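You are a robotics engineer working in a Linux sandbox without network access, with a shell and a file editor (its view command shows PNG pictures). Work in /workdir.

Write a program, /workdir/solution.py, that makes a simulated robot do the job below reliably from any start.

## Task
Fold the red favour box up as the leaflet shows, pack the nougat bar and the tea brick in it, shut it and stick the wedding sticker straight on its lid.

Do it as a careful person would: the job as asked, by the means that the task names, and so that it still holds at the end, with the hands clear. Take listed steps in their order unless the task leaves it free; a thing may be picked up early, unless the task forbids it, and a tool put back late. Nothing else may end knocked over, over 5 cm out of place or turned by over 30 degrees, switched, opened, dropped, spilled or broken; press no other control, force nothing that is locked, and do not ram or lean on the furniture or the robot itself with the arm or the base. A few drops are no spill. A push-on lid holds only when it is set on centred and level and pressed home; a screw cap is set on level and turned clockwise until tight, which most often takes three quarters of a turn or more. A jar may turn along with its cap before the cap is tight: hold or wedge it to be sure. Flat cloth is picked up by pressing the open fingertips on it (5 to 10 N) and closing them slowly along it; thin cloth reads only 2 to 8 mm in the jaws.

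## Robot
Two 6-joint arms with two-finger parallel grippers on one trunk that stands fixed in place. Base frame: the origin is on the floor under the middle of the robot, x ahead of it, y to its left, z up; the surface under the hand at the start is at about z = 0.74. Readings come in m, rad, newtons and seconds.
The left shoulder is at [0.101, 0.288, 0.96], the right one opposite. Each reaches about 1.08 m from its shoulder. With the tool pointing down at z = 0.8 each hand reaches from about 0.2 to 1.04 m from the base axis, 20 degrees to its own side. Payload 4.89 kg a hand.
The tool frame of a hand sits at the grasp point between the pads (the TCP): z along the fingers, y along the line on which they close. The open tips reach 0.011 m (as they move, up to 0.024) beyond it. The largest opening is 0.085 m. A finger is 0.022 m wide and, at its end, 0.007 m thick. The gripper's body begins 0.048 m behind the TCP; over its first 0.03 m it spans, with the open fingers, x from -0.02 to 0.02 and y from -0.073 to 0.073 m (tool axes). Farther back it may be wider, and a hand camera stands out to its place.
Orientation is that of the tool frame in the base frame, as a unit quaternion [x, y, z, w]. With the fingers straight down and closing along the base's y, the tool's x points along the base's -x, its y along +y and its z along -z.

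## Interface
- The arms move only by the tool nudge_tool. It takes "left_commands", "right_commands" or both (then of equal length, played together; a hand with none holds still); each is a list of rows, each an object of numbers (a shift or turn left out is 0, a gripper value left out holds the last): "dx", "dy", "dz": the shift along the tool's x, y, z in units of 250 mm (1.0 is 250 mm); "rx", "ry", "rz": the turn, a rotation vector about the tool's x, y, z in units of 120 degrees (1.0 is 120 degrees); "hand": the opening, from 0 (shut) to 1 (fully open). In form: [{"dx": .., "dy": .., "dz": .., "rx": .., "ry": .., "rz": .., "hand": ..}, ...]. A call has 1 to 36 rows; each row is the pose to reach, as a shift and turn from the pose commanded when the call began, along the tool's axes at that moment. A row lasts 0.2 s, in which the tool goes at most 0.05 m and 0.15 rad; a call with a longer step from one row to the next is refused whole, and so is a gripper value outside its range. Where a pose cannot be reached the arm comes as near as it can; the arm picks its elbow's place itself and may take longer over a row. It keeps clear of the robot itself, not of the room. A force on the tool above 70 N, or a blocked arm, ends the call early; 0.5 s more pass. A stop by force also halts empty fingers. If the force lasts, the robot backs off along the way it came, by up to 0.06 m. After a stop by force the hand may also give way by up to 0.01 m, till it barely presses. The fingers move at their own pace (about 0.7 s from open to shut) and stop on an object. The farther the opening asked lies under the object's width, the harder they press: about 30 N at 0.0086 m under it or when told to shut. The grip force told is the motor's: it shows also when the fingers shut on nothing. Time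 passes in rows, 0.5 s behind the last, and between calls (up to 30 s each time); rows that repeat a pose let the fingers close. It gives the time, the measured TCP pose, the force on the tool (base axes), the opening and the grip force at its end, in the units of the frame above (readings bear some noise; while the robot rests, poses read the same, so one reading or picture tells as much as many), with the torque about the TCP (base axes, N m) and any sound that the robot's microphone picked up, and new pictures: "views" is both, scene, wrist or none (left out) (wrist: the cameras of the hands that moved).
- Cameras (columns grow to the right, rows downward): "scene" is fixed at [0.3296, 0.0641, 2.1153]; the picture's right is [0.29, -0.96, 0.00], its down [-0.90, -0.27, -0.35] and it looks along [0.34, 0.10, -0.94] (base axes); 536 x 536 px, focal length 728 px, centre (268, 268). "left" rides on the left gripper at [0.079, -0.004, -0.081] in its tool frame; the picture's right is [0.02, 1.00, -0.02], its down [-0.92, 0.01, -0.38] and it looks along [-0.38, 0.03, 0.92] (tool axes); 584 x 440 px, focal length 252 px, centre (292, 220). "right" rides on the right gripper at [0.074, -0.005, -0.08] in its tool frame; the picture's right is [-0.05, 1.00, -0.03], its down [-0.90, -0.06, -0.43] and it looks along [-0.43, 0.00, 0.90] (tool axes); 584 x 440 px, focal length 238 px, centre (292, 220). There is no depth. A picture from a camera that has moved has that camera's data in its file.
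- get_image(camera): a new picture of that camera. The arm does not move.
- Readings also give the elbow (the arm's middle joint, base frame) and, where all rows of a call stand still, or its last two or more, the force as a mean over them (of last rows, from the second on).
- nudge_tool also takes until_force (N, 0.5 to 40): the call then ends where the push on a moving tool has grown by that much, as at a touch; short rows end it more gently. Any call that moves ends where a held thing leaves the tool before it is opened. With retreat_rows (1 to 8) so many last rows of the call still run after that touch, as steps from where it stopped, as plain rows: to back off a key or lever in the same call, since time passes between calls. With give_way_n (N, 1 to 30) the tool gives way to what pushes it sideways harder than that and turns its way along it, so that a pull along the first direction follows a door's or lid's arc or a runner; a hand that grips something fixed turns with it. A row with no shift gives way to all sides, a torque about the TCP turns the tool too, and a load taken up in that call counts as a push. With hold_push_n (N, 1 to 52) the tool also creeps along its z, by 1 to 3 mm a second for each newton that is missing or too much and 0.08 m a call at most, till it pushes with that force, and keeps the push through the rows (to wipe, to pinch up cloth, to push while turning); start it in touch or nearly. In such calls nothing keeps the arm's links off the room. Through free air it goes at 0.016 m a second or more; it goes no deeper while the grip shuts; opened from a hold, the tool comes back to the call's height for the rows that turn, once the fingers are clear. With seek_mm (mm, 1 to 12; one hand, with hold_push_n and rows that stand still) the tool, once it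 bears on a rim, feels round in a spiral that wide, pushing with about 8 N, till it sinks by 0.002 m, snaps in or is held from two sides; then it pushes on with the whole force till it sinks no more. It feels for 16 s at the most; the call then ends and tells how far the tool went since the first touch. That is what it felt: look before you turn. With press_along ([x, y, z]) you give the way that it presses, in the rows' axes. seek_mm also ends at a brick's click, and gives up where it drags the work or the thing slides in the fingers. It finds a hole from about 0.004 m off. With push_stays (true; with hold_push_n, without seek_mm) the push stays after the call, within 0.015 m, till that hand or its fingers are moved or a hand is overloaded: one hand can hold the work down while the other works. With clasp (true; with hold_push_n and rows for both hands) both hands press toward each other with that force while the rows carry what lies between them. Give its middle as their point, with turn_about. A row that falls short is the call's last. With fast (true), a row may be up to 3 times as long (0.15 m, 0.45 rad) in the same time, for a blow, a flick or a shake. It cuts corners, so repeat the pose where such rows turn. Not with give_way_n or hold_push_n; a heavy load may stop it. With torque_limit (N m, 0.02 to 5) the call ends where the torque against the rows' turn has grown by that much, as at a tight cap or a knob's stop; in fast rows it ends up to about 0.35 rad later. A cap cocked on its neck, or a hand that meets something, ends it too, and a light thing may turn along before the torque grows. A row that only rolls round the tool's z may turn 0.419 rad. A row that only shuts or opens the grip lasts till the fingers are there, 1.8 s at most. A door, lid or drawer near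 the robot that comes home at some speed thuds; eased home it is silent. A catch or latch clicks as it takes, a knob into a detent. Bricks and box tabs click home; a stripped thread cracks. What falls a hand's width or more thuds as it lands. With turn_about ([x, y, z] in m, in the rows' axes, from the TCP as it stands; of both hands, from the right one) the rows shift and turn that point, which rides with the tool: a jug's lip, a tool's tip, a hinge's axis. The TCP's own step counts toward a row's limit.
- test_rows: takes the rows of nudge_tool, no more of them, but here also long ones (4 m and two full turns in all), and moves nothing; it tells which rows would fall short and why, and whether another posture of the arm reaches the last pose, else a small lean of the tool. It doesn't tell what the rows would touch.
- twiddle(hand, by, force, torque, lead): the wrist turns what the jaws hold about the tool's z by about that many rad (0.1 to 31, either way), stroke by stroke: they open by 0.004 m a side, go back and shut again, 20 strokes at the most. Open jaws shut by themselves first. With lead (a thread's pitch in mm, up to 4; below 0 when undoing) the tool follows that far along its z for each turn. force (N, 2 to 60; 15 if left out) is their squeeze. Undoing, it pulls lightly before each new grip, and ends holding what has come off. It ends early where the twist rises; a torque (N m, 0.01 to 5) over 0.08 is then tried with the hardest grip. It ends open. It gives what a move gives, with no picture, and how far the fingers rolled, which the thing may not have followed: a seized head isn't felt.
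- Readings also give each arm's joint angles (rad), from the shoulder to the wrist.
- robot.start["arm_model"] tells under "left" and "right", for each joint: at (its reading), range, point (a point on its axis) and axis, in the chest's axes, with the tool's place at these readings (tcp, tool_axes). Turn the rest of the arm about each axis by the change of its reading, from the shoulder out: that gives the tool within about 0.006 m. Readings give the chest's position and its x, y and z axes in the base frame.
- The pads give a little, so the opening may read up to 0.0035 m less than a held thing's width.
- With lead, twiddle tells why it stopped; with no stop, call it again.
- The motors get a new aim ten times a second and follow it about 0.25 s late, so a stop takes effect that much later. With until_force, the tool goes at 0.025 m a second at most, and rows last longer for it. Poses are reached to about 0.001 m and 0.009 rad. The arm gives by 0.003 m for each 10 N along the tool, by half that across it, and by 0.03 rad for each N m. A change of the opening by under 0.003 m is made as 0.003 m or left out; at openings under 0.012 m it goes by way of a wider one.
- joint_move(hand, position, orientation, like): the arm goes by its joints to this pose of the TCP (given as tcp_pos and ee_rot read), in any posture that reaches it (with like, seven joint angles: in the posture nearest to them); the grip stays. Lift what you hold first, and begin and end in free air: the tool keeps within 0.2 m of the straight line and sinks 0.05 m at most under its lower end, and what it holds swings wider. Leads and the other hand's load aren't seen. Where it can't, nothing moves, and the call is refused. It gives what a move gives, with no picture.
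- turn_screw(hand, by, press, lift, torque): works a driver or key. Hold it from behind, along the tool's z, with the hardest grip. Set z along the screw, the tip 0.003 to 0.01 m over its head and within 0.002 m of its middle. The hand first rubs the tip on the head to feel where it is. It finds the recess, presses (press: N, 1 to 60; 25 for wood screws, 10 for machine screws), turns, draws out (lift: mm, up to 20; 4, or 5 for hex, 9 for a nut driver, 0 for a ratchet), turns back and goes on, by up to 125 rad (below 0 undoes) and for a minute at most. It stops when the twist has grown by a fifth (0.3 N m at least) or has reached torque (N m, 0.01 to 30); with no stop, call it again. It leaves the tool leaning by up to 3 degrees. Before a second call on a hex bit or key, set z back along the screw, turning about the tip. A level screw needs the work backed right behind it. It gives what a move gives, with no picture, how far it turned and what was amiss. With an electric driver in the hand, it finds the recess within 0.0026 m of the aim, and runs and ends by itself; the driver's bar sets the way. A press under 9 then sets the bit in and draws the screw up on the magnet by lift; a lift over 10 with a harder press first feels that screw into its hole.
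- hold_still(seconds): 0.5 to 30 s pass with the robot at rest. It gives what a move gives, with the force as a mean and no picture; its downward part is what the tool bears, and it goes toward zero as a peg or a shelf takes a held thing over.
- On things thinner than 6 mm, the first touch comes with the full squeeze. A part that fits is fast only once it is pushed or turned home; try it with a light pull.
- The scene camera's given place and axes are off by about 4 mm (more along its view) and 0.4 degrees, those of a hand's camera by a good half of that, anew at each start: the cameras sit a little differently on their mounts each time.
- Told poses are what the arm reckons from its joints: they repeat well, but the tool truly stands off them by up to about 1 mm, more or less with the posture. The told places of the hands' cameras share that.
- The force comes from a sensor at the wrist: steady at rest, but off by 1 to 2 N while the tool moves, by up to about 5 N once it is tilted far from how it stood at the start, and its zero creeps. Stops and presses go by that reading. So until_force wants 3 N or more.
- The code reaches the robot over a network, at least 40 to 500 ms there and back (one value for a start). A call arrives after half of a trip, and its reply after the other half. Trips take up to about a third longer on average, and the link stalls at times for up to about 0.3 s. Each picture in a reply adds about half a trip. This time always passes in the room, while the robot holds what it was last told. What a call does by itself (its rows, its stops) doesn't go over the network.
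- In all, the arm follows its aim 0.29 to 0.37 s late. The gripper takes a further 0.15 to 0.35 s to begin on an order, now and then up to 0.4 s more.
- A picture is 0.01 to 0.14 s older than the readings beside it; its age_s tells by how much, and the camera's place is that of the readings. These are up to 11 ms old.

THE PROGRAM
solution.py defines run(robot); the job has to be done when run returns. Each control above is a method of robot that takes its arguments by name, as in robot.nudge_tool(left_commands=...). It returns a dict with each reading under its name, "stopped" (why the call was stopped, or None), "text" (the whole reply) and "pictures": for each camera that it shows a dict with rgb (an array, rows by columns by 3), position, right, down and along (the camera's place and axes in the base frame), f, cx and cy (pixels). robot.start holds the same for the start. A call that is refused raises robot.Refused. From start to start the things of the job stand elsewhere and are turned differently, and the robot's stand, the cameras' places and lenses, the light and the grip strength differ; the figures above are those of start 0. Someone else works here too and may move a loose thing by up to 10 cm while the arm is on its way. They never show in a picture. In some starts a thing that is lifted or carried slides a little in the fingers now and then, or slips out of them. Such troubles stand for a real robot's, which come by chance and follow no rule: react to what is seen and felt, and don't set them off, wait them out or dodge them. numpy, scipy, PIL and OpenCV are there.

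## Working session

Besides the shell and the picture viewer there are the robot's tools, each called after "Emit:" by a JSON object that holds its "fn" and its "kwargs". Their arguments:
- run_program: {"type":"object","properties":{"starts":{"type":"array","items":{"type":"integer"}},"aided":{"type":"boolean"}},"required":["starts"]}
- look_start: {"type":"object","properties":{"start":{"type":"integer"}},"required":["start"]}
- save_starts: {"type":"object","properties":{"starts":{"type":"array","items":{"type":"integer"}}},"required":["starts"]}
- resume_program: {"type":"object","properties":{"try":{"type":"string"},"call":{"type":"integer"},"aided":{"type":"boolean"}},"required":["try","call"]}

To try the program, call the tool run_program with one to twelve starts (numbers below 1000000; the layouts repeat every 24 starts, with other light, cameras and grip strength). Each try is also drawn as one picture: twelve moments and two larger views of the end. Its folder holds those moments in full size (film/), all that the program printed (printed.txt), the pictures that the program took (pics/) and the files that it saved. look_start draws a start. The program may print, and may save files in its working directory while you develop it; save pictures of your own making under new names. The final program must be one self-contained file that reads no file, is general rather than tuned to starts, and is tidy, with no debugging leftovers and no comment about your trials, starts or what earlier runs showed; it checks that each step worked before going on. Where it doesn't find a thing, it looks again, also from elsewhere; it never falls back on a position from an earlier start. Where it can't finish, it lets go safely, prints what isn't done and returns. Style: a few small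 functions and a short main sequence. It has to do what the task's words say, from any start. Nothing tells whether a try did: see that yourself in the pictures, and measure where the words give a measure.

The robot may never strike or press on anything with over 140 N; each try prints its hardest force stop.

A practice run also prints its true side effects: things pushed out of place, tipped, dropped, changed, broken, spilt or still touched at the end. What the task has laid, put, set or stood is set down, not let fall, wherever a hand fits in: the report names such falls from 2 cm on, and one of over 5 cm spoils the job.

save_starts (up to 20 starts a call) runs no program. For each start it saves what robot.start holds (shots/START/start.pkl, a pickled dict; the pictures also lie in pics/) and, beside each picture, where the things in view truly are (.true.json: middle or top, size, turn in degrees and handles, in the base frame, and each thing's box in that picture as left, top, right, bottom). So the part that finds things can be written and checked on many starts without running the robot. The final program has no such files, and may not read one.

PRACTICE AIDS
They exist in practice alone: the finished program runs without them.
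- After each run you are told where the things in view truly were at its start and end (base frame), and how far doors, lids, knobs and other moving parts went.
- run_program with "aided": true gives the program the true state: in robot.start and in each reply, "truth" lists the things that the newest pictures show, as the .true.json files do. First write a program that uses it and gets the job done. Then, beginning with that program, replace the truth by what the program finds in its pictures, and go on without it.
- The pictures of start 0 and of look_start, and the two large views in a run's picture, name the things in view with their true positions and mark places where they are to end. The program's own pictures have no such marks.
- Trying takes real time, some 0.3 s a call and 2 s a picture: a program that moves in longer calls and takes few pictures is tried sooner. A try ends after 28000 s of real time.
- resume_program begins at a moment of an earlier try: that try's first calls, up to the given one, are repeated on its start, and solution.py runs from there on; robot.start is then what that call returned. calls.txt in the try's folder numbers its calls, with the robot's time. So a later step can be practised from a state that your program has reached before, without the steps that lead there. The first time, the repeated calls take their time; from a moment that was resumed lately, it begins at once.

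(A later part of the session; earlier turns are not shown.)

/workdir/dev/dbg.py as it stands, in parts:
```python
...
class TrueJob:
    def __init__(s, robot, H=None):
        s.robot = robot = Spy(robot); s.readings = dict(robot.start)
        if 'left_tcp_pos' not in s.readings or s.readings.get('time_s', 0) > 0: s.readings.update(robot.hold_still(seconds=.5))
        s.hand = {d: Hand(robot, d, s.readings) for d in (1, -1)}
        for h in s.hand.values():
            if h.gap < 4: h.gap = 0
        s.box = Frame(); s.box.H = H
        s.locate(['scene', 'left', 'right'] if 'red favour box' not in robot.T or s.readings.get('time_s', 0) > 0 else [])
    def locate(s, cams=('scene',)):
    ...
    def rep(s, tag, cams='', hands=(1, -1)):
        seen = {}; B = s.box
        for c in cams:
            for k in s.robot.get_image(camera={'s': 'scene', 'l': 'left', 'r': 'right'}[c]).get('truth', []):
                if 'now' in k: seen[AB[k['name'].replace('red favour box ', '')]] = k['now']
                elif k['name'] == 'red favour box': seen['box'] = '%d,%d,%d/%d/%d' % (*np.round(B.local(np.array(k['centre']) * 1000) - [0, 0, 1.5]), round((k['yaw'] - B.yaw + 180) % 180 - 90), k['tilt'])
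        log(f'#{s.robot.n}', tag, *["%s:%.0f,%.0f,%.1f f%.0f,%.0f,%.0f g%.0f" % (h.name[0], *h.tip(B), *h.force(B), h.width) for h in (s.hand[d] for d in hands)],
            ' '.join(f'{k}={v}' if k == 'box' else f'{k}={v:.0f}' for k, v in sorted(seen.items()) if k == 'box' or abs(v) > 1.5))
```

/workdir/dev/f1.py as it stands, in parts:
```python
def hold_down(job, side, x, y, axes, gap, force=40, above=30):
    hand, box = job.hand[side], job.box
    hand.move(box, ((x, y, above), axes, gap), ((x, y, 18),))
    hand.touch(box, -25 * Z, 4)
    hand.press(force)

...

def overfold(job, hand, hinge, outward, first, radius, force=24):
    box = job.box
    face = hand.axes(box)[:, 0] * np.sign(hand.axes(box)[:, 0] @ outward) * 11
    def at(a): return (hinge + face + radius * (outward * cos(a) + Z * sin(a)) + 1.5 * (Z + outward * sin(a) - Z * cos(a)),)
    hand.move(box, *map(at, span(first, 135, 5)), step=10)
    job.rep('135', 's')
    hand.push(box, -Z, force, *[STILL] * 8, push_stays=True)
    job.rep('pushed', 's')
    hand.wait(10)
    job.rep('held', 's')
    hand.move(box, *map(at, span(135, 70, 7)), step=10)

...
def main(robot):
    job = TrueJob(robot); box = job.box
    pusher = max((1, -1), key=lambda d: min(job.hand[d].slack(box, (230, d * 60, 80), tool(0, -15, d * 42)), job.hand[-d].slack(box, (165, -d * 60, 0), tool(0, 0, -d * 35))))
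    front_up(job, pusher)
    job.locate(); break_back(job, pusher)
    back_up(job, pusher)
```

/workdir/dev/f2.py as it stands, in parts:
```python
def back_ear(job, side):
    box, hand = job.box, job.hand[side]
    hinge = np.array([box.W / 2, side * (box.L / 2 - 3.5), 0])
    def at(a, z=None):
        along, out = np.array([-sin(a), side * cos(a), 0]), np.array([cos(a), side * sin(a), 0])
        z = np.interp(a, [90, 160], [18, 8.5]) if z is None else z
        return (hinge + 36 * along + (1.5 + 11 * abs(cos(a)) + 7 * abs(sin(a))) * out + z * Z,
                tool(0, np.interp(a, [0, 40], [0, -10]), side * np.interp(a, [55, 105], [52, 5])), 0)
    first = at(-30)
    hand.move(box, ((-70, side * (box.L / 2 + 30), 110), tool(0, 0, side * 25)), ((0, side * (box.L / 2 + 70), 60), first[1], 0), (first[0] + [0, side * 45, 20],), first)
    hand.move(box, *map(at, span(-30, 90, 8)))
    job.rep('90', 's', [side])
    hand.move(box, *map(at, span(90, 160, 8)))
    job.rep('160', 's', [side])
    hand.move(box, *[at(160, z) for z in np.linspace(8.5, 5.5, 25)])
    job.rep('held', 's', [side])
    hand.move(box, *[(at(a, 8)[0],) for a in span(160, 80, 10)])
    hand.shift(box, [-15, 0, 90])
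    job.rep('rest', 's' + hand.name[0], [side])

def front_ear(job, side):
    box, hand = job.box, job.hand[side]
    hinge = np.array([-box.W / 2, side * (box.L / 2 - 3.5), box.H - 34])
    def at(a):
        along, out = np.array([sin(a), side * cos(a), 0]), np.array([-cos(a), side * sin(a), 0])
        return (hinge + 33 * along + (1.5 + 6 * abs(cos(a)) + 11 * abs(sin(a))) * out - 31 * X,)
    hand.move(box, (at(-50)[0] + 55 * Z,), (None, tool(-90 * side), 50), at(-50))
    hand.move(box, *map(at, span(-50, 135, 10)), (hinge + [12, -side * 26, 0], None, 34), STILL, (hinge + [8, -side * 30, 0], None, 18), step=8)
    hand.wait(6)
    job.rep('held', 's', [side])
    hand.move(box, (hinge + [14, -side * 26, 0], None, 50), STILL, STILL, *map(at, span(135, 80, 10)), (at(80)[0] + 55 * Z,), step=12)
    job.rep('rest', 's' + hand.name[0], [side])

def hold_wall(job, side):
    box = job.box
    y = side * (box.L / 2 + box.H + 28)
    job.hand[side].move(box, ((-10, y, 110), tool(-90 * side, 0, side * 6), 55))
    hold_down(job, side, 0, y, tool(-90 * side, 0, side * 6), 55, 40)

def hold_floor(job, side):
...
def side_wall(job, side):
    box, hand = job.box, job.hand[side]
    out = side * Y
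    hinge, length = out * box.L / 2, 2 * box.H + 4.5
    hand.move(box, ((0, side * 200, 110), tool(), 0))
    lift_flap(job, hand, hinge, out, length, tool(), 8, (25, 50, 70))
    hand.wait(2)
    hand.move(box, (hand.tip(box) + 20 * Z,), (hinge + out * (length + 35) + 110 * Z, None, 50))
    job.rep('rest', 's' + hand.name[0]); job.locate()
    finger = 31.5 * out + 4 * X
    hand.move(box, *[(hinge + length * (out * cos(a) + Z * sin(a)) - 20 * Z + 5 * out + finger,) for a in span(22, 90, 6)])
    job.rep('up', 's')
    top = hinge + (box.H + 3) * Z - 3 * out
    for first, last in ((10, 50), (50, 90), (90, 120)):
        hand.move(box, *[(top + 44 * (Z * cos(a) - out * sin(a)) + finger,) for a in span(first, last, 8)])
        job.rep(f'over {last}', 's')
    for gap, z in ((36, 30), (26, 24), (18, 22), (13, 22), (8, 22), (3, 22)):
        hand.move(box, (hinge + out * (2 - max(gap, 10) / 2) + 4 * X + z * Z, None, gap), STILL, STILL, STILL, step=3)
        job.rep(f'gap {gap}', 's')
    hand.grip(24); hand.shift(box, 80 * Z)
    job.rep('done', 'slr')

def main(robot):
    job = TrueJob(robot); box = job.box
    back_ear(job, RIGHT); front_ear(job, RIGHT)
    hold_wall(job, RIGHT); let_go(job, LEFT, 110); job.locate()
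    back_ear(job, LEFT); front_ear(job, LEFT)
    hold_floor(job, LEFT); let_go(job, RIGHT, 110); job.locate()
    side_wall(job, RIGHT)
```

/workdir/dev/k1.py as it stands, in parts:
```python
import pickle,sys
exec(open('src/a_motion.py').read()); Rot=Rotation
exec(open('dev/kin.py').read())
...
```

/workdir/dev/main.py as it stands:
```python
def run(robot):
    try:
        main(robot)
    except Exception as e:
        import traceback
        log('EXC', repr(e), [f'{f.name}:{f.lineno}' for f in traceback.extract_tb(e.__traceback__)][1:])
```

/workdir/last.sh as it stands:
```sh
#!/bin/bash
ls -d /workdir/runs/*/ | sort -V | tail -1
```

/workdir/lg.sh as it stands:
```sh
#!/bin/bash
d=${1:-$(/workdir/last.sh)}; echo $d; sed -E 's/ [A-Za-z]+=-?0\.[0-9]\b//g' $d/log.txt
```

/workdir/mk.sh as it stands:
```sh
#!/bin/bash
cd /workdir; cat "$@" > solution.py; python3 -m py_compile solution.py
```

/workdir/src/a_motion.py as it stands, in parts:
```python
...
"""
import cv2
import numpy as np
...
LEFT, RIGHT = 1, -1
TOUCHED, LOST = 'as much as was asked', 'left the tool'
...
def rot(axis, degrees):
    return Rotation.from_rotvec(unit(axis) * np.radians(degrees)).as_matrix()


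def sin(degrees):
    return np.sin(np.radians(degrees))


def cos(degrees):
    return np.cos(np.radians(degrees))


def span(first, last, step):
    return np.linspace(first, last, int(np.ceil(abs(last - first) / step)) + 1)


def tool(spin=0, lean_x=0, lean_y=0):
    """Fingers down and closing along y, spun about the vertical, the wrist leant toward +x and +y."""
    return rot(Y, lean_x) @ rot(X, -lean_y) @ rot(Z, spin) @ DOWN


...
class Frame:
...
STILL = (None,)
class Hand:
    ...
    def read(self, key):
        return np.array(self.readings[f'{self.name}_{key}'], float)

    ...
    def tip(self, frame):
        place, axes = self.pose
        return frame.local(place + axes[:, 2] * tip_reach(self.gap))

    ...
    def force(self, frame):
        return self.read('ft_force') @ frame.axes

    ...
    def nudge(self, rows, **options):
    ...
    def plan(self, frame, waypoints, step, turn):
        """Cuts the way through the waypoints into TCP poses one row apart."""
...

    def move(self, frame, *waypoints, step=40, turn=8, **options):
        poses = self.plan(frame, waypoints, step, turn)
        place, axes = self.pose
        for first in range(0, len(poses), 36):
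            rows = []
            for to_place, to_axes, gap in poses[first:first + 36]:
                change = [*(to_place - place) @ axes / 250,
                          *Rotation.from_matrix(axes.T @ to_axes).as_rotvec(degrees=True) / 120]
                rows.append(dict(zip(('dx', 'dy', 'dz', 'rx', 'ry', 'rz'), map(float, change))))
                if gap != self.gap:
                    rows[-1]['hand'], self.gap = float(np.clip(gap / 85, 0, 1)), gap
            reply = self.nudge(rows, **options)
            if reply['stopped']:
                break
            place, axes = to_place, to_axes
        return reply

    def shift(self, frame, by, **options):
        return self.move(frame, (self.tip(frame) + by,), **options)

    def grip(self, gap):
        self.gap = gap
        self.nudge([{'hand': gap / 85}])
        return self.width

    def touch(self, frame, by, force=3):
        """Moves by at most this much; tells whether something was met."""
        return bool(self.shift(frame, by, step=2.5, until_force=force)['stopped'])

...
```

```bash
cd /workdir && ./lg.sh
```

```text
/workdir/runs/027_start7/
LWH 192.0 118.0 66.48308055437865
#7 90 r:23,-101,17.6 f1,-2,1 g0 Lbe=-6 Lfe=-33 Rbe=92 Rfe=-33 Rw=-5 box=0,0,0/0/0
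#9 160 r:33,-63,9.1 f-1,-2,1 g0 B=81 F=93 Lbe=-6 Lfe=-33 Rbe=155 Rfe=-33 box=0,0,0/0/0
#11 held r:33,-63,5.5 f-1,-1,0 g0 B=81 F=93 Lbe=-6 Lfe=-33 Rbe=157 Rfe=-33 box=0,0,0/0/0
#15 rest r:11,-109,97.0 f-0,-0,0 g0 F=93 Lbe=-6 Lfe=-33 Rbe=88 Rfe=-33 Rw=-5 box=0,0,0/0/0
#19 held r:-52,-63,32.0 f-1,-1,1 g18 B=62 F=128 Lbe=-6 Lfe=-33 Rbe=88 Rfe=-5 box=1,0,0/0/0
#22 rest r:-59,-111,87.7 f-1,-1,-0 g50 F=93 Lbe=-6 Lfe=-33 Rbe=88 Rfe=-3 box=3,0,0/0/0
#34 90 l:22,101,18.3 f-0,0,1 g0 Lbe=-30 Lfe=-33 Rbe=88 Rfe=-3 box=-7,-7,0/1/0
#36 160 l:34,64,9.0 f-1,0,0 g0 B=78 Lbe=-30 Lfe=-33 Rbe=88 Rfe=-3 box=-7,-7,0/1/0
#38 held l:33,63,5.4 f-0,1,1 g0 B=78 Lbe=-30 Lfe=-33 Rbe=88 Rfe=-3 box=-7,-7,0/1/0
#42 rest l:10,110,97.3 f-1,0,0 g0 Lbe=-30 Lfe=-33 Rbe=88 Rfe=-3 box=-7,-7,0/1/0 lid=-17
#46 held l:-51,63,32.9 f-1,1,0 g18 B=78 F=127 Lbe=-30 Rbe=88 Rfe=-4 box=2,-7,0/-1/0
#49 rest l:-60,112,86.9 f-1,0,-1 g50 F=94 Lfe=4 Rbe=88 Rfe=-4 Rw=-5 box=8,-6,0/-2/0
#62 edge r:0,-239,2.1 f-0,1,4 g0 
#64 pre r:0,-240,-0.2 f-0,-6,2 g0 
#65 arc r:-0,-223,56.8 f-0,-1,0 g0 
#66 arc r:0,-185,99.8 f-0,-0,0 g0 
#67 arc r:0,-144,118.1 f-0,-1,-0 g0 
#71 rest l:-28,39,9.7 f4,2,35 g0 r:1,-267,109.9 f-0,-1,1 g50 B=78 F=97 Lbe=-27 Lfe=4 Rbe=88 Rfe=-5 box=-1,1,0/0/0 lid=-17
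#74 up l:-27,38,9.6 f4,-0,35 g0 r:3,-133,116.3 f-0,-1,1 g50 B=78 F=97 Lbe=-27 Lfe=4 Rbe=88 Rfe=-5 Rw=-5 box=0,0,0/0/0
#76 over 50 l:-27,38,9.6 f4,0,35 g0 r:4,-91,98.0 f-1,-1,0 g50 B=78 F=97 Lbe=-27 Lfe=4 Rbe=88 Rfe=-5 Rw=-5 box=0,0,0/0/0 lid=-17
#78 over 90 l:-27,38,9.6 f4,-0,35 g0 r:4,-80,70.0 f-0,-1,1 g50 B=78 F=97 Lbe=-27 Lfe=4 Rbe=88 Rfe=-5 Rw=-5 box=0,0,0/0/0 lid=-17
#80 over 120 l:-27,38,9.6 f4,0,35 g0 r:4,-87,47.3 f-0,-1,1 g50 B=78 F=97 Lbe=-27 Lfe=4 Rbe=88 Rfe=-5 Rw=-5 box=0,0,0/0/0
#82 gap 36 l:-27,38,9.5 f4,-0,35 g0 r:4,-81,30.3 f-0,-1,1 g35 B=78 F=97 Lbe=-27 Lfe=4 Rbe=88 Rfe=-5 Rw=-5 box=0,0,0/0/0
#84 gap 26 l:-27,38,9.5 f4,-0,35 g0 r:4,-85,23.8 f0,-1,0 g26 B=78 F=97 Lbe=-27 Lfe=4 Rbe=89 Rfe=-5 Rw=-5 box=0,0,0/0/0
#86 gap 18 l:-27,38,9.5 f4,-0,35 g0 r:4,-89,22.8 f-0,-1,0 g18 B=78 F=97 Lbe=-27 Lfe=4 Rbe=90 Rfe=-5 Rw=-5 box=0,0,0/0/0
#88 gap 13 l:-27,38,9.5 f4,-0,35 g0 r:4,-92,21.6 f0,-1,-0 g13 B=78 F=97 Lbe=-27 Lfe=4 Rbe=90 Rfe=-5 Rw=-5 box=0,0,0/0/0
#90 gap 8 l:-27,38,9.5 f4,0,35 g0 r:4,-93,21.9 f-1,-2,0 g8 B=78 F=97 Lbe=-27 Lfe=4 Rbe=90 Rfe=-5 Rw=-5 box=0,0,0/0/0
#92 gap 3 l:-27,38,9.5 f4,0,35 g0 r:4,-93,21.7 f0,-1,-0 g3 B=78 F=97 Lbe=-27 Lfe=4 Rbe=90 Rfe=-5 Rw=-5 box=0,0,0/0/0
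#97 done l:-27,38,9.4 f5,-0,34 g0 r:4,-93,101.9 f-1,-1,-0 g24 B=78 F=97 Lbe=-27 Lfe=4 Rbe=90 Rfe=-5 Rw=-5 box=0,0,0/0/0 lid=-17
```

```bash
cd /workdir && python3 - <<'EOF'
s=open('src/a_motion.py').read()
a=s.index("    def move(self"); b=s.index("    def shift(")
s=s[:a]+'''    def row(self, start, place, axes, gap):
        change = [*(place - start[0]) @ start[1] / 250,
                  *Rotation.from_matrix(start[1].T @ axes).as_rotvec(degrees=True) / 120]
        row = dict(zip(('dx', 'dy', 'dz', 'rx', 'ry', 'rz'), map(float, change)))
        if gap != self.gap:
            row['hand'], self.gap = float(np.clip(gap / 85, 0, 1)), gap
        return row

    def move(self, frame, *waypoints, step=40, turn=8, **options):
        """Goes through the waypoints; only a touch that was asked for ends the way early."""
        poses, start = self.plan(frame, waypoints, step, turn), self.pose
        while poses:
            batch = poses[:36]
            stopped = self.nudge([self.row(start, *pose) for pose in batch], **options)['stopped']
            if not stopped:
                poses, start = poses[36:], batch[-1]
            elif TOUCHED in stopped:
                return True
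            else:
                poses, start = poses[int(re.search(r'row (\\d+)', stopped)[1]) - 1:], self.pose
                self.gap = self.width
        return False

'''+s[b:]
s=s.replace("return bool(self.shift(frame, by, step=2.5, until_force=force)['stopped'])","return self.shift(frame, by, step=2.5, until_force=force)").replace("import cv2","import re\n\nimport cv2")
open('src/a_motion.py','w').write(s)
s=open('dev/f2.py').read()
a=s.index("def front_ear"); b=s.index("def hold_wall")
s=s[:a]+'''def front_ear(job, side):
    box, hand = job.box, job.hand[side]
    hinge = np.array([-box.W / 2, side * (box.L / 2 - 3.5), 0])
    def at(a, z=None):
        along, out = np.array([sin(a), side * cos(a), 0]), np.array([-cos(a), side * sin(a), 0])
        z = np.interp(a, [40, 90, 160], [11, 18, 8.5]) if z is None else z
        return (hinge + 36 * along + (1.5 + 11 * abs(cos(a)) + 7 * abs(sin(a))) * out + z * Z,
                tool(0, 0, side * np.interp(a, [110, 160], [15, 5])), 0)
    hand.move(box, at(-50, 95), at(-50))
    hand.move(box, *map(at, span(-50, 40, 8)))
    job.rep('40', 's', [side])
    hand.move(box, *map(at, span(40, 165, 8)))
    hand.move(box, *[at(165, z) for z in np.linspace(8.5, 5.5, 25)])
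    job.rep('held', 's', [side])
    hand.move(box, *[(at(a, 8)[0],) for a in span(165, 80, 10)])
    hand.shift(box, [0, 0, 90])
    job.rep('rest', 's' + hand.name[0], [side])

'''+s[b:]
s=s.replace("hand.move(box, ((0, side * 200, 110), tool(), 0))","hand.move(box, ((0, side * 200, 110), tool(-90 * side), 0))").replace("length, tool(), 8,","length, tool(-90 * side), 9,").replace("110 * Z, None, 50)","110 * Z, tool(), 50)")
s=s.replace("span(90, 160, 8)","span(90, 165, 8)").replace("at(160, z)","at(165, z)").replace("    job.rep('90', 's', [side])\n","").replace("    job.rep('160', 's', [side])\n","")
open('dev/f2.py','w').write(s)
s=open('dev/dbg.py').read()
s=s.replace("if k == 'box' or abs(v) > 1.5))","if (v != s.was.get(k) if k == 'box' else abs(v - s.was.get(k, 0)) > 1.5)))\n        s.was.update({k: v for k, v in seen.items() if k == 'box' or abs(v - s.was.get(k, 0)) > 1.5})").replace("s.box = Frame();","s.was = {}; s.box = Frame();")
open('dev/dbg.py','w').write(s)
EOF
./mk.sh src/a_motion.py dev/dbg.py dev/f1.py dev/f2.py dev/main.py
```

```text
(no output)
```

Emit:
{"fn": "resume_program", "kwargs": {"try": "026_start7", "call": 77, "aided": true}}

```text
start 7: the program ran to its end; ended at 193 s after 21 calls; force stops 1, the hardest at 70 N; side effects: fav box front is still touched; fav box left front ear is still touched; fav box left side is still touched; picture: runs/028_start7/film.png
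truly, at the start (base frame, m): red favour box middle [0.735, -0.068, 0.747], turned -97.0 degrees; nougat bar middle [0.741, 0.25, 0.756], turned -3.0 degrees; red favour box inside top [0.739, -0.068, 0.749], turned -97.0 degrees; tea brick middle [0.901, 0.233, 0.756], turned 99.0 degrees; wedding sticker middle [0.998, -0.313, 0.82], turned -71.0 degrees; red favour box left inner wall middle [0.76, 0.134, 0.747], turned to 0.0 degrees (shut 90.0, open 0.0); red favour box right inner wall middle [0.709, -0.269, 0.747], turned to 0.0 degrees (shut 90.0, open 0.0); red favour box left front ear middle [0.659, 0.062, 0.747], turned to -0.0 degrees (shut 90.0, open 0.0); red favour box left wall top middle [0.755, 0.098, 0.747], turned to 0.0 degrees (shut 90.0, open 0.0); red favour box right wall top middle [0.714, -0.233, 0.747], turned to 0.0 degrees (shut 90.0, open 0.0); red favour box right front ear middle [0.629, -0.174, 0.747], turned to -0.0 degrees (shut 90.0, open 0.0); red favour box left outer wall middle [0.751, 0.061, 0.747], turned to -0.0 degrees (shut 90.0, open 0.0); red favour box right outer wall middle [0.718, -0.196, 0.747], turned to -0.0 degrees (shut 90.0, open 0.0); red favour box right back ear middle [0.81, -0.197, 0.747], turned to 0.0 degrees (shut 90.0, open 0.0); red favour box left back ear middle [0.84, 0.039, 0.747], turned to 0.0 degrees (shut 90.0, open 0.0); red favour box front wall middle [0.643, -0.056, 0.747], turned to 0.0 degrees (shut 90.0, open 0.0)
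truly, at the end (base frame, m): red favour box middle [0.762, -0.009, 0.747], turned -95.0 degrees; nougat bar middle [0.741, 0.253, 0.756], turned -2.0 degrees; red favour box inside top [0.767, -0.009, 0.749], turned -95.0 degrees; tea brick middle [0.901, 0.233, 0.756], turned 99.0 degrees; wedding sticker middle [0.998, -0.313, 0.82], turned -71.0 degrees; red favour box left outer wall middle [0.774, 0.12, 0.747], turned to -0.0 degrees (shut 90.0, open 0.0); red favour box left wall top middle [0.778, 0.157, 0.747], turned to 0.4 degrees (shut 90.0, open 0.0); red favour box right front ear middle [0.722, -0.099, 0.778], turned to 87.7 degrees (shut 90.0, open 0.0); red favour box right outer wall middle [0.751, -0.138, 0.747], turned to -0.0 degrees (shut 90.0, open 0.0); red favour box left inner wall middle [0.781, 0.193, 0.748], turned to 0.3 degrees (shut 90.0, open 0.0); red favour box right wall top middle [0.747, -0.175, 0.747], turned to 1.1 degrees (shut 90.0, open 0.0); red favour box left front ear middle [0.699, 0.111, 0.78], turned to -36.9 degrees (shut 90.0, open 0.0); red favour box left back ear middle [0.841, 0.103, 0.778], turned to -6.5 degrees (shut 90.0, open 0.0); red favour box right inner wall middle [0.744, -0.211, 0.749], turned to 1.1 degrees (shut 90.0, open 0.0); red favour box right back ear middle [0.794, -0.105, 0.784], turned to 90.0 degrees (shut 90.0, open 0.0); red favour box front wall middle [0.705, -0.004, 0.78], turned to 92.3 degrees (shut 90.0, open 0.0)
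truly, parts that move: red favour box left inner wall turns from 90 (shut) to 0 (open) degrees: 0 at the start, 0 to 0.6 on the way, 0.3 at the end; red favour box right inner wall turns from 90 (shut) to 0 (open) degrees: 0 at the start, 0 to 1.1 on the way, 1.1 at the end; red favour box left front ear turns from 90 (shut) to 0 (open) degrees: -0 at the start, -37 to -0 on the way, -36.9 at the end; red favour box left wall top turns from 90 (shut) to 0 (open) degrees: 0 at the start, -0.4 to 0.4 on the way, 0.4 at the end; red favour box right wall top turns from 90 (shut) to 0 (open) degrees: 0 at the start, 0 to 1.5 on the way, 1.1 at the end; red favour box right front ear turns from 90 (shut) to 0 (open) degrees: -0 at the start, -33.2 to 89.1 on the way, 87.7 at the end; red favour box left outer wall turns from 90 (shut) to 0 (open) degrees: -0 at the start, -0.9 to 0.6 on the way, -0 at the end; red favour box right outer wall turns from 90 (shut) to 0 (open) degrees: -0 at the start, -2.2 to 0.3 on the way, -0 at the end
```

```bash
cd /workdir && ./lg.sh
```

```text
/workdir/runs/028_start7/
LWH 192.0 118.0 66.48308055437865
#9 held r:36,-62,5.7 f-1,-2,1 g0 B=78 F=93 Lbe=-6 Lfe=-33 Rbe=161 Rfe=-33 box=0,0,0/0/0
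#13 rest r:10,-108,97.4 f-0,-0,0 g0 Rbe=90 Rw=-5
#16 40 r:-48,-129,9.1 f-5,-4,4 g0 F=99 Rfe=26 Ro=-2 box=4,0,1/1/1
#20 held r:-35,-61,12.0 f-1,-19,22 g0 F=92 Lfe=-37 Rfe=89 Ro=-0 box=13,61,0/1/0
  #21 stopped: stopped in row 5 (right hand): the force on the tool passed its limit at 70 N (the readings are from after the stop); the commanded pose is now the me
EXC Trouble('the right hand was stopped in row 5 (right hand): the force on the tool passed its limit at 70 N (the readings are from after the stop); the commanded pose is now the measured one') ['main:413', 'front_ear:373', 'move:148', 'nudge:116']
```

```bash
cd /workdir && python3 - <<'EOF'
s=open('dev/f1.py').read()
a=s.index("def overfold"); b=s.index("def main")
s=s[:a]+'''def wall_point(box, end, angle, y, radius):
    """Where the shut fingertips are when their lower edge bears on the front (-1) or back (+1) wall."""
    return np.array([end * (box.W / 2 + 11 + radius * cos(angle) + 1.5 * sin(angle)), y, 3 + radius * sin(angle) - 1.5 * cos(angle)])

def overfold(job, hand, end, angle):
    box = job.box
    at = lambda a: wall_point(box, end, a, hand.side * 35, box.H - 11)
    hand.move(box, *[(at(a),) for a in span(133, angle, 3)])
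    for _ in range(6):
        miss = hand.tip(box)[2] - at(angle)[2]
        job.rep(f'over {miss:.1f}', '', [hand.side])
        hand.move(box, (hand.tip(box) - Z * (.8 * miss if hand.force(box)[2] < 45 else 0),), *[STILL] * 4)
    job.rep('held', 's')

def back_free(job, side):
    box, hand, other = job.box, job.hand[side], job.hand[-side]
    other.move(box, ((0, -side * (box.L / 2 + box.H + 28), 110), tool(0, 0, -side * 10)))
    hold_down(job, -side, 0, -side * (box.L / 2 + box.H + 28), tool(90 * side, 0, -side * 6), 55, 48)
    hand.grip(70)
    hand.move(box, (hand.tip(box) + [-20, 0, 50],), ((0, side * 190, 150), tool(0, -10, side * 45), 0))
    job.rep('freed', 's'); job.locate()

def back_up(job, side):
    box, hand = job.box, job.hand[side]
    hinge = np.array([box.W / 2, 0, 0])
    radius = box.H + box.W + 5
    def at(a, out=0):
        lean = np.interp(a, [40, 90], [-15, 0])
        axes = tool(0, lean, side * np.interp(a, [50, 90], [42, 55]))
        return (hinge + radius * (X * cos(a) + Z * sin(a)) + rot(Y, lean) @ [11, side * (box.L / 2 - 16), -15] + axes[:, 2] * (25 - out), axes, 0)
    hand.move(box, at(35, 70), *map(at, span(35, 108, 5)))
    edge, low = side * (box.L / 2 - 16), box.H - 11
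    way = [(wall_point(box, 1, 108, edge, 140),), *[(wall_point(box, 1, a, edge, low), tool(0, 0, side * 55)) for a in (108, 120, 133)],
           (wall_point(box, 1, 133, side * 35, low), tool(0, 0, side * 25))]
    hand.move(box, *way, step=12)
    job.rep('133', 's')
    overfold(job, hand, 1, 150)
    hand.move(box, *way[:0:-1], (wall_point(box, 1, 70, edge, low),), ((box.W / 2 + 55, edge, 70),), ((box.W / 2 + 55, edge + side * 30, 90),), ((box.W / 2 + 50, side * 180, 110),), step=15)
    job.rep('back rest', 's' + job.hand[-side].name[0])
    hand.move(box, ((-40, side * 190, 100), tool(0, -10, side * 15)), ((-box.W / 2 - 75, side * 35, 90),), ((-box.W / 2 - 75, side * 35, 15), tool(0, 0, side * 10)),
              *[(wall_point(box, -1, a, side * 35, low),) for a in span(50, 133, 8)])
    overfold(job, hand, -1, 150)
    hand.move(box, *[(wall_point(box, -1, a, side * 35, low),) for a in span(133, 70, 8)])
    job.rep('front rest', 'slr')

'''+s[b:]
s=s.replace("    back_up(job, pusher)","    back_free(job, pusher); back_up(job, pusher)")
open('dev/f1.py','w').write(s)
s=open('dev/f2.py').read()
s=s.replace("    back_ear(job, RIGHT); front","    back_up(job, RIGHT); back_ear(job, RIGHT); front").replace("-50","-35")
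open('dev/f2.py','w').write(s)
EOF
./mk.sh src/a_motion.py dev/dbg.py dev/f1.py dev/f2.py dev/main.py
```

```text
(no output)
```

Emit:
{"fn": "resume_program", "kwargs": {"try": "026_start7", "call": 49, "aided": true}}

```text
start 7: the program ran to its end; ended at 249 s after 81 calls; force stops 1, the hardest at 88 N; side effects: fav box front is still touched; fav box right inner is still touched; picture: runs/029_start7/film.png
truly, at the start (base frame, m): red favour box middle [0.735, -0.068, 0.747], turned -97.0 degrees; nougat bar middle [0.741, 0.25, 0.756], turned -3.0 degrees; red favour box inside top [0.739, -0.068, 0.749], turned -97.0 degrees; tea brick middle [0.901, 0.233, 0.756], turned 99.0 degrees; wedding sticker middle [0.998, -0.313, 0.82], turned -71.0 degrees; red favour box left inner wall middle [0.76, 0.134, 0.747], turned to 0.0 degrees (shut 90.0, open 0.0); red favour box right inner wall middle [0.709, -0.269, 0.747], turned to 0.0 degrees (shut 90.0, open 0.0); red favour box left front ear middle [0.659, 0.062, 0.747], turned to -0.0 degrees (shut 90.0, open 0.0); red favour box left wall top middle [0.755, 0.098, 0.747], turned to 0.0 degrees (shut 90.0, open 0.0); red favour box right wall top middle [0.714, -0.233, 0.747], turned to 0.0 degrees (shut 90.0, open 0.0); red favour box right front ear middle [0.629, -0.174, 0.747], turned to -0.0 degrees (shut 90.0, open 0.0); red favour box left outer wall middle [0.751, 0.061, 0.747], turned to -0.0 degrees (shut 90.0, open 0.0); red favour box right outer wall middle [0.718, -0.196, 0.747], turned to -0.0 degrees (shut 90.0, open 0.0); red favour box right back ear middle [0.81, -0.197, 0.747], turned to 0.0 degrees (shut 90.0, open 0.0); red favour box left back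 ear middle [0.84, 0.039, 0.747], turned to 0.0 degrees (shut 90.0, open 0.0); red favour box front wall middle [0.643, -0.056, 0.747], turned to 0.0 degrees (shut 90.0, open 0.0)
truly, at the end (base frame, m): red favour box middle [0.796, -0.034, 0.748], turned -104.0 degrees; nougat bar middle [0.741, 0.25, 0.756], turned -3.0 degrees; red favour box inside top [0.801, -0.035, 0.75], turned -104.0 degrees; tea brick middle [0.911, 0.235, 0.756], turned 106.0 degrees; wedding sticker middle [0.998, -0.313, 0.82], turned -71.0 degrees; red favour box right inner wall middle [0.747, -0.23, 0.747], turned to -0.0 degrees (shut 90.0, open 0.0); red favour box front wall middle [0.741, -0.02, 0.781], turned to 94.8 degrees (shut 90.0, open 0.0); red favour box right wall top middle [0.756, -0.195, 0.747], turned to 1.7 degrees (shut 90.0, open 0.0); red favour box left front ear middle [0.774, 0.094, 0.778], turned to 8.8 degrees (shut 90.0, open 0.0); red favour box right outer wall middle [0.765, -0.159, 0.748], turned to -2.2 degrees (shut 90.0, open 0.0); red favour box left back ear middle [0.855, 0.049, 0.782], turned to 86.5 degrees (shut 90.0, open 0.0); red favour box right front ear middle [0.734, -0.131, 0.779], turned to 49.3 degrees (shut 90.0, open 0.0); red favour box left lid wing middle [0.866, 0.045, 0.874], turned to 73.9 degrees (shut 90.0, open 0.0); red favour box back wall middle [0.857, -0.048, 0.782], turned to 83.8 degrees (shut 90.0, open 0.0); red favour box left outer wall middle [0.827, 0.092, 0.747], turned to 0.7 degrees (shut 90.0, open 0.0); red favour box lid middle [0.867, -0.05, 0.872], turned to 0.0 degrees (shut 90.0, open 0.0)
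truly, parts that move: red favour box left inner wall turns from 90 (shut) to 0 (open) degrees: 0 at the start, -0.1 to 0.7 on the way, 0.6 at the end; red favour box right inner wall turns from 90 (shut) to 0 (open) degrees: 0 at the start, 0 to 1.6 on the way, -0 at the end; red favour box left front ear turns from 90 (shut) to 0 (open) degrees: -0 at the start, -28.6 to 20.7 on the way, 8.8 at the end; red favour box left wall top turns from 90 (shut) to 0 (open) degrees: 0 at the start, -0.5 to 1.6 on the way, 0.6 at the end; red favour box right wall top turns from 90 (shut) to 0 (open) degrees: 0 at the start, 0 to 2.5 on the way, 1.7 at the end; red favour box right front ear turns from 90 (shut) to 0 (open) degrees: -0 at the start, -27.8 to 87 on the way, 49.3 at the end; red favour box left outer wall turns from 90 (shut) to 0 (open) degrees: -0 at the start, -1.9 to 1.2 on the way, 0.7 at the end; red favour box right outer wall turns from 90 (shut) to 0 (open) degrees: -0 at the start, -5.2 to 1.9 on the way, -2.2 at the end
```

```bash
cd /workdir && ./lg.sh
```

```text
/workdir/runs/029_start7/
LWH 192.0 118.0 66.55069817708227
#7 133 l:-3,191,2.8 f-7,-1,48 g62 r:33,-35,44.0 f3,-2,2 g0 B=134 box=0,0,0/0/0
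#8 over 6.7 r:26,-34,38.7 f10,-1,10 g0 
#9 over 3.1 r:24,-34,35.2 f3,-0,16 g0 
#10 over 0.8 r:24,-34,32.8 f2,-1,16 g0 
#11 over -0.1 r:24,-35,31.9 f2,-1,15 g0 
#12 over -0.4 r:24,-34,31.6 f2,-1,14 g0 
#13 over -0.5 r:24,-34,31.5 f2,-1,14 g0 
#15 held l:-4,191,2.8 f-7,0,47 g62 r:24,-34,31.4 f2,-1,14 g0 B=148 Lbe=-29 Rbe=-29
#18 back rest l:-3,191,2.7 f-8,0,48 g62 r:108,-179,104.3 f3,-1,2 g0 Lbe=-14 Rbe=-14
#20 over 5.2 r:-23,-35,37.3 f-8,0,14 g0 
#21 over 1.8 r:-21,-35,33.9 f-2,0,14 g0 
#22 over 0.4 r:-20,-35,32.5 f-0,-0,14 g0 
#23 over -0.0 r:-20,-35,32.1 f1,2,14 g0 
#24 over -0.4 r:-20,-35,31.7 f1,2,12 g0 
#25 over -0.4 r:-20,-35,31.7 f1,2,13 g0 
#27 held l:-3,191,2.7 f-7,0,47 g62 r:-21,-35,32.0 f1,-0,11 g0 B=84 F=148 Lfe=-28 Rfe=-28 box=3,0,0/0/0
#31 front rest l:-3,191,2.7 f-7,-0,47 g62 r:-91,-35,49.4 f1,-1,1 g0 F=88 Lfe=-12 Rfe=-12
#36 held r:36,-62,5.4 f0,-1,0 g0 Rbe=-29 box=1,2,0/0/0
#40 rest r:10,-109,98.0 f0,-0,0 g0 
#43 40 r:-48,-130,10.7 f-4,-2,2 g0 F=98 Rfe=26 Ro=-2 box=4,2,1/0/1
#46 held r:-34,-65,13.4 f2,-50,31 g0 F=92 Lfe=-21 Rfe=87 Ro=-0 box=11,55,0/0/0
#50 rest r:-32,-96,86.5 f0,0,-0 g0 Lfe=-29 Rfe=50 box=16,50,0/2/0
#65 held l:36,61,5.3 f-1,2,0 g0 B=68 F=88 Lbe=153 Lfe=-14 Lw=131 Ri=2 Ro=-4 box=3,-1,1/-1/1
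#69 rest l:10,109,97.6 f-1,1,-0 g0 Lbe=86 Lw=74 Rt=2
#72 40 l:-47,130,11.2 f-5,4,2 g0 F=97 Lfe=21 box=7,-2,3/-2/1
#75 held l:-36,61,6.2 f-1,-0,0 g0 F=88 Lfe=9 Rbe=-27 box=36,-11,1/-9/1
#79 rest l:-25,109,97.3 f-0,-0,-1 g0 
  #81 stopped: stopped in row 3 (left hand): the force on the tool passed its limit at 88 N (the readings are from after the stop); the commanded pose is now the mea
EXC Trouble('the left hand was stopped in row 3 (left hand): the force on the tool passed its limit at 88 N (the readings are from after the stop); the commanded pose is now the measured one') ['main:423', 'hold_floor:394', 'hold_down:238', 'move:148', 'nudge:116']
```

```bash
cd /workdir && ls && cat src/a_motion.py
```

```text
__pycache__
dev
last.sh
lg.sh
mk.sh
mont.py
pics
runs
shots
solution.py
src
start0
tab.py
v
"""Folds the red favour box, packs the two bars, shuts the lid and puts the sticker on.

Lengths are in mm and angles in degrees. The box frame has its origin on the table under the
middle of the box's floor, x toward the lid, y to the left. A side is +1 (left) or -1 (right).
"""
import re

import cv2
import numpy as np
from scipy.spatial.transform import Rotation

X, Y, Z = np.eye(3)
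LEFT, RIGHT = 1, -1
TOUCHED, LOST = 'as much as was asked', 'left the tool'
DOWN = np.diag([-1.0, 1.0, -1.0])


class Trouble(Exception):
    """A step did not work and cannot be put right."""


def unit(v):
    return np.asarray(v, float) / np.linalg.norm(v)


def rot(axis, degrees):
    return Rotation.from_rotvec(unit(axis) * np.radians(degrees)).as_matrix()


def sin(degrees):
    return np.sin(np.radians(degrees))


def cos(degrees):
    return np.cos(np.radians(degrees))


def span(first, last, step):
    return np.linspace(first, last, int(np.ceil(abs(last - first) / step)) + 1)


def tool(spin=0, lean_x=0, lean_y=0):
    """Fingers down and closing along y, spun about the vertical, the wrist leant toward +x and +y."""
    return rot(Y, lean_x) @ rot(X, -lean_y) @ rot(Z, spin) @ DOWN


def tip_reach(gap):
    """How far the fingertips stand beyond the TCP at this opening."""
    return np.sqrt(57.5 ** 2 - (gap / 2 - 5.5) ** 2) - 33


class Frame:
    def __init__(self, origin=(0, 0, 0), yaw=0.0):
        self.origin, self.yaw = np.array(origin, float), yaw

    @property
    def axes(self):
        return rot(Z, self.yaw)

    def world(self, point):
        return self.origin + np.asarray(point, float) @ self.axes.T

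    def local(self, point):
        return (np.asarray(point, float) - self.origin) @ self.axes


WORLD = Frame()
STILL = (None,)


class Hand:
    """One arm. A waypoint is (point between the fingertips, tool axes, opening), in a frame."""

    def __init__(self, robot, side, readings):
        self.robot, self.side, self.readings = robot, side, readings
        self.name = 'left' if side == LEFT else 'right'
        self.gap = self.width
        self.shoulder = np.add(readings['chest position'], robot.start['arm_model'][self.name]['point'][0]) * 1000

    def read(self, key):
        return np.array(self.readings[f'{self.name}_{key}'], float)

    @property
    def pose(self):
        return self.read('tcp_pos') * 1000, Rotation.from_quat(self.read('ee_rot')).as_matrix()

    @property
    def width(self):
        return float(self.read('gripper_width')) * 1000

    def tip(self, frame):
        place, axes = self.pose
        return frame.local(place + axes[:, 2] * tip_reach(self.gap))

    def axes(self, frame):
        return frame.axes.T @ self.pose[1]

    def force(self, frame):
        return self.read('ft_force') @ frame.axes

    def slack(self, frame, tip, axes):
        """How much farther the arm could stretch with its shut fingertips in this pose."""
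        along = frame.axes @ axes[:, 2]
        wrist = frame.world(tip) - 266 * along - self.shoulder
        distance = np.hypot(*wrist[:2])
        bearing = np.arctan2(wrist[1], wrist[0]) + self.side * np.arcsin(134 / distance)
        link = unit([-along[2], along[0] * np.cos(bearing) + along[1] * np.sin(bearing)])
        return 817 - np.linalg.norm([np.sqrt(distance ** 2 - 134 ** 2), wrist[2]] - 100 * link)

    def nudge(self, rows, **options):
        reply = self.robot.nudge_tool(**{self.name + '_commands': rows}, **options)
        self.readings.update(reply)
        if 'out of reach' in reply['text']:
            raise Trouble(f'the {self.name} hand cannot reach')
        if reply['stopped'] and not any(words in reply['stopped'] for words in (TOUCHED, LOST)):
            raise Trouble(f"the {self.name} hand was {reply['stopped']}")
        return reply

    def plan(self, frame, waypoints, step, turn):
        """Cuts the way through the waypoints into TCP poses one row apart."""
        tip, axes, gap = self.tip(frame), self.axes(frame), self.gap
        poses = []
        for waypoint in waypoints:
            to_tip, to_axes, to_gap = (old if new is None else new for old, new in
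                                       zip((tip, axes, gap), (*waypoint, None, None)))
            shift, swing = np.subtract(to_tip, tip), Rotation.from_matrix(axes.T @ to_axes).as_rotvec()
            count = int(np.ceil(max(np.linalg.norm(shift) / step, np.degrees(np.linalg.norm(swing)) / turn, 1)))
            for part in np.arange(1, count + 1) / count:
                now = frame.axes @ axes @ Rotation.from_rotvec(swing * part).as_matrix()
                opening = gap + (to_gap - gap) * part
                poses.append((frame.world(tip + shift * part) - now[:, 2] * tip_reach(opening), now, opening))
            tip, axes, gap = np.array(to_tip, float), to_axes, to_gap
        return poses

    def row(self, start, place, axes, gap):
        change = [*(place - start[0]) @ start[1] / 250,
                  *Rotation.from_matrix(start[1].T @ axes).as_rotvec(degrees=True) / 120]
        row = dict(zip(('dx', 'dy', 'dz', 'rx', 'ry', 'rz'), map(float, change)))
        if gap != self.gap:
            row['hand'], self.gap = float(np.clip(gap / 85, 0, 1)), gap
        return row

    def move(self, frame, *waypoints, step=40, turn=8, **options):
        """Goes through the waypoints; only a touch that was asked for ends the way early."""
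        poses, start = self.plan(frame, waypoints, step, turn), self.pose
        while poses:
            batch = poses[:36]
            stopped = self.nudge([self.row(start, *pose) for pose in batch], **options)['stopped']
            if not stopped:
                poses, start = poses[36:], batch[-1]
            elif TOUCHED in stopped:
                return True
            else:
                poses, start = poses[int(re.search(r'row (\d+)', stopped)[1]) - 1:], self.pose
                self.gap = self.width
        return False

    def shift(self, frame, by, **options):
        return self.move(frame, (self.tip(frame) + by,), **options)

    def grip(self, gap):
        self.gap = gap
        self.nudge([{'hand': gap / 85}])
        return self.width

    def touch(self, frame, by, force=3):
        """Moves by at most this much; tells whether something was met."""
        return self.shift(frame, by, step=2.5, until_force=force)

    def push(self, frame, along, force, *waypoints, **options):
        """Goes through the waypoints while it keeps up a push."""
        return self.move(frame, *waypoints, hold_push_n=force,
                         press_along=(unit(along) @ self.axes(frame)).tolist(), **options)

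    def press(self, force):
        """Presses straight down, with no drag to a side, until the hand is next moved."""
        self.push(WORLD, -Z, force, *[STILL] * 5, push_stays=True)
        for _ in range(2):
            drag = self.force(WORLD) * [1, 1, 0]
            if np.linalg.norm(drag) > 3.5:
                self.push(WORLD, -Z, force, (self.tip(WORLD) + .17 * drag,), STILL, STILL, push_stays=True)

    def wait(self, seconds):
        self.readings.update(self.robot.hold_still(seconds=seconds))
```

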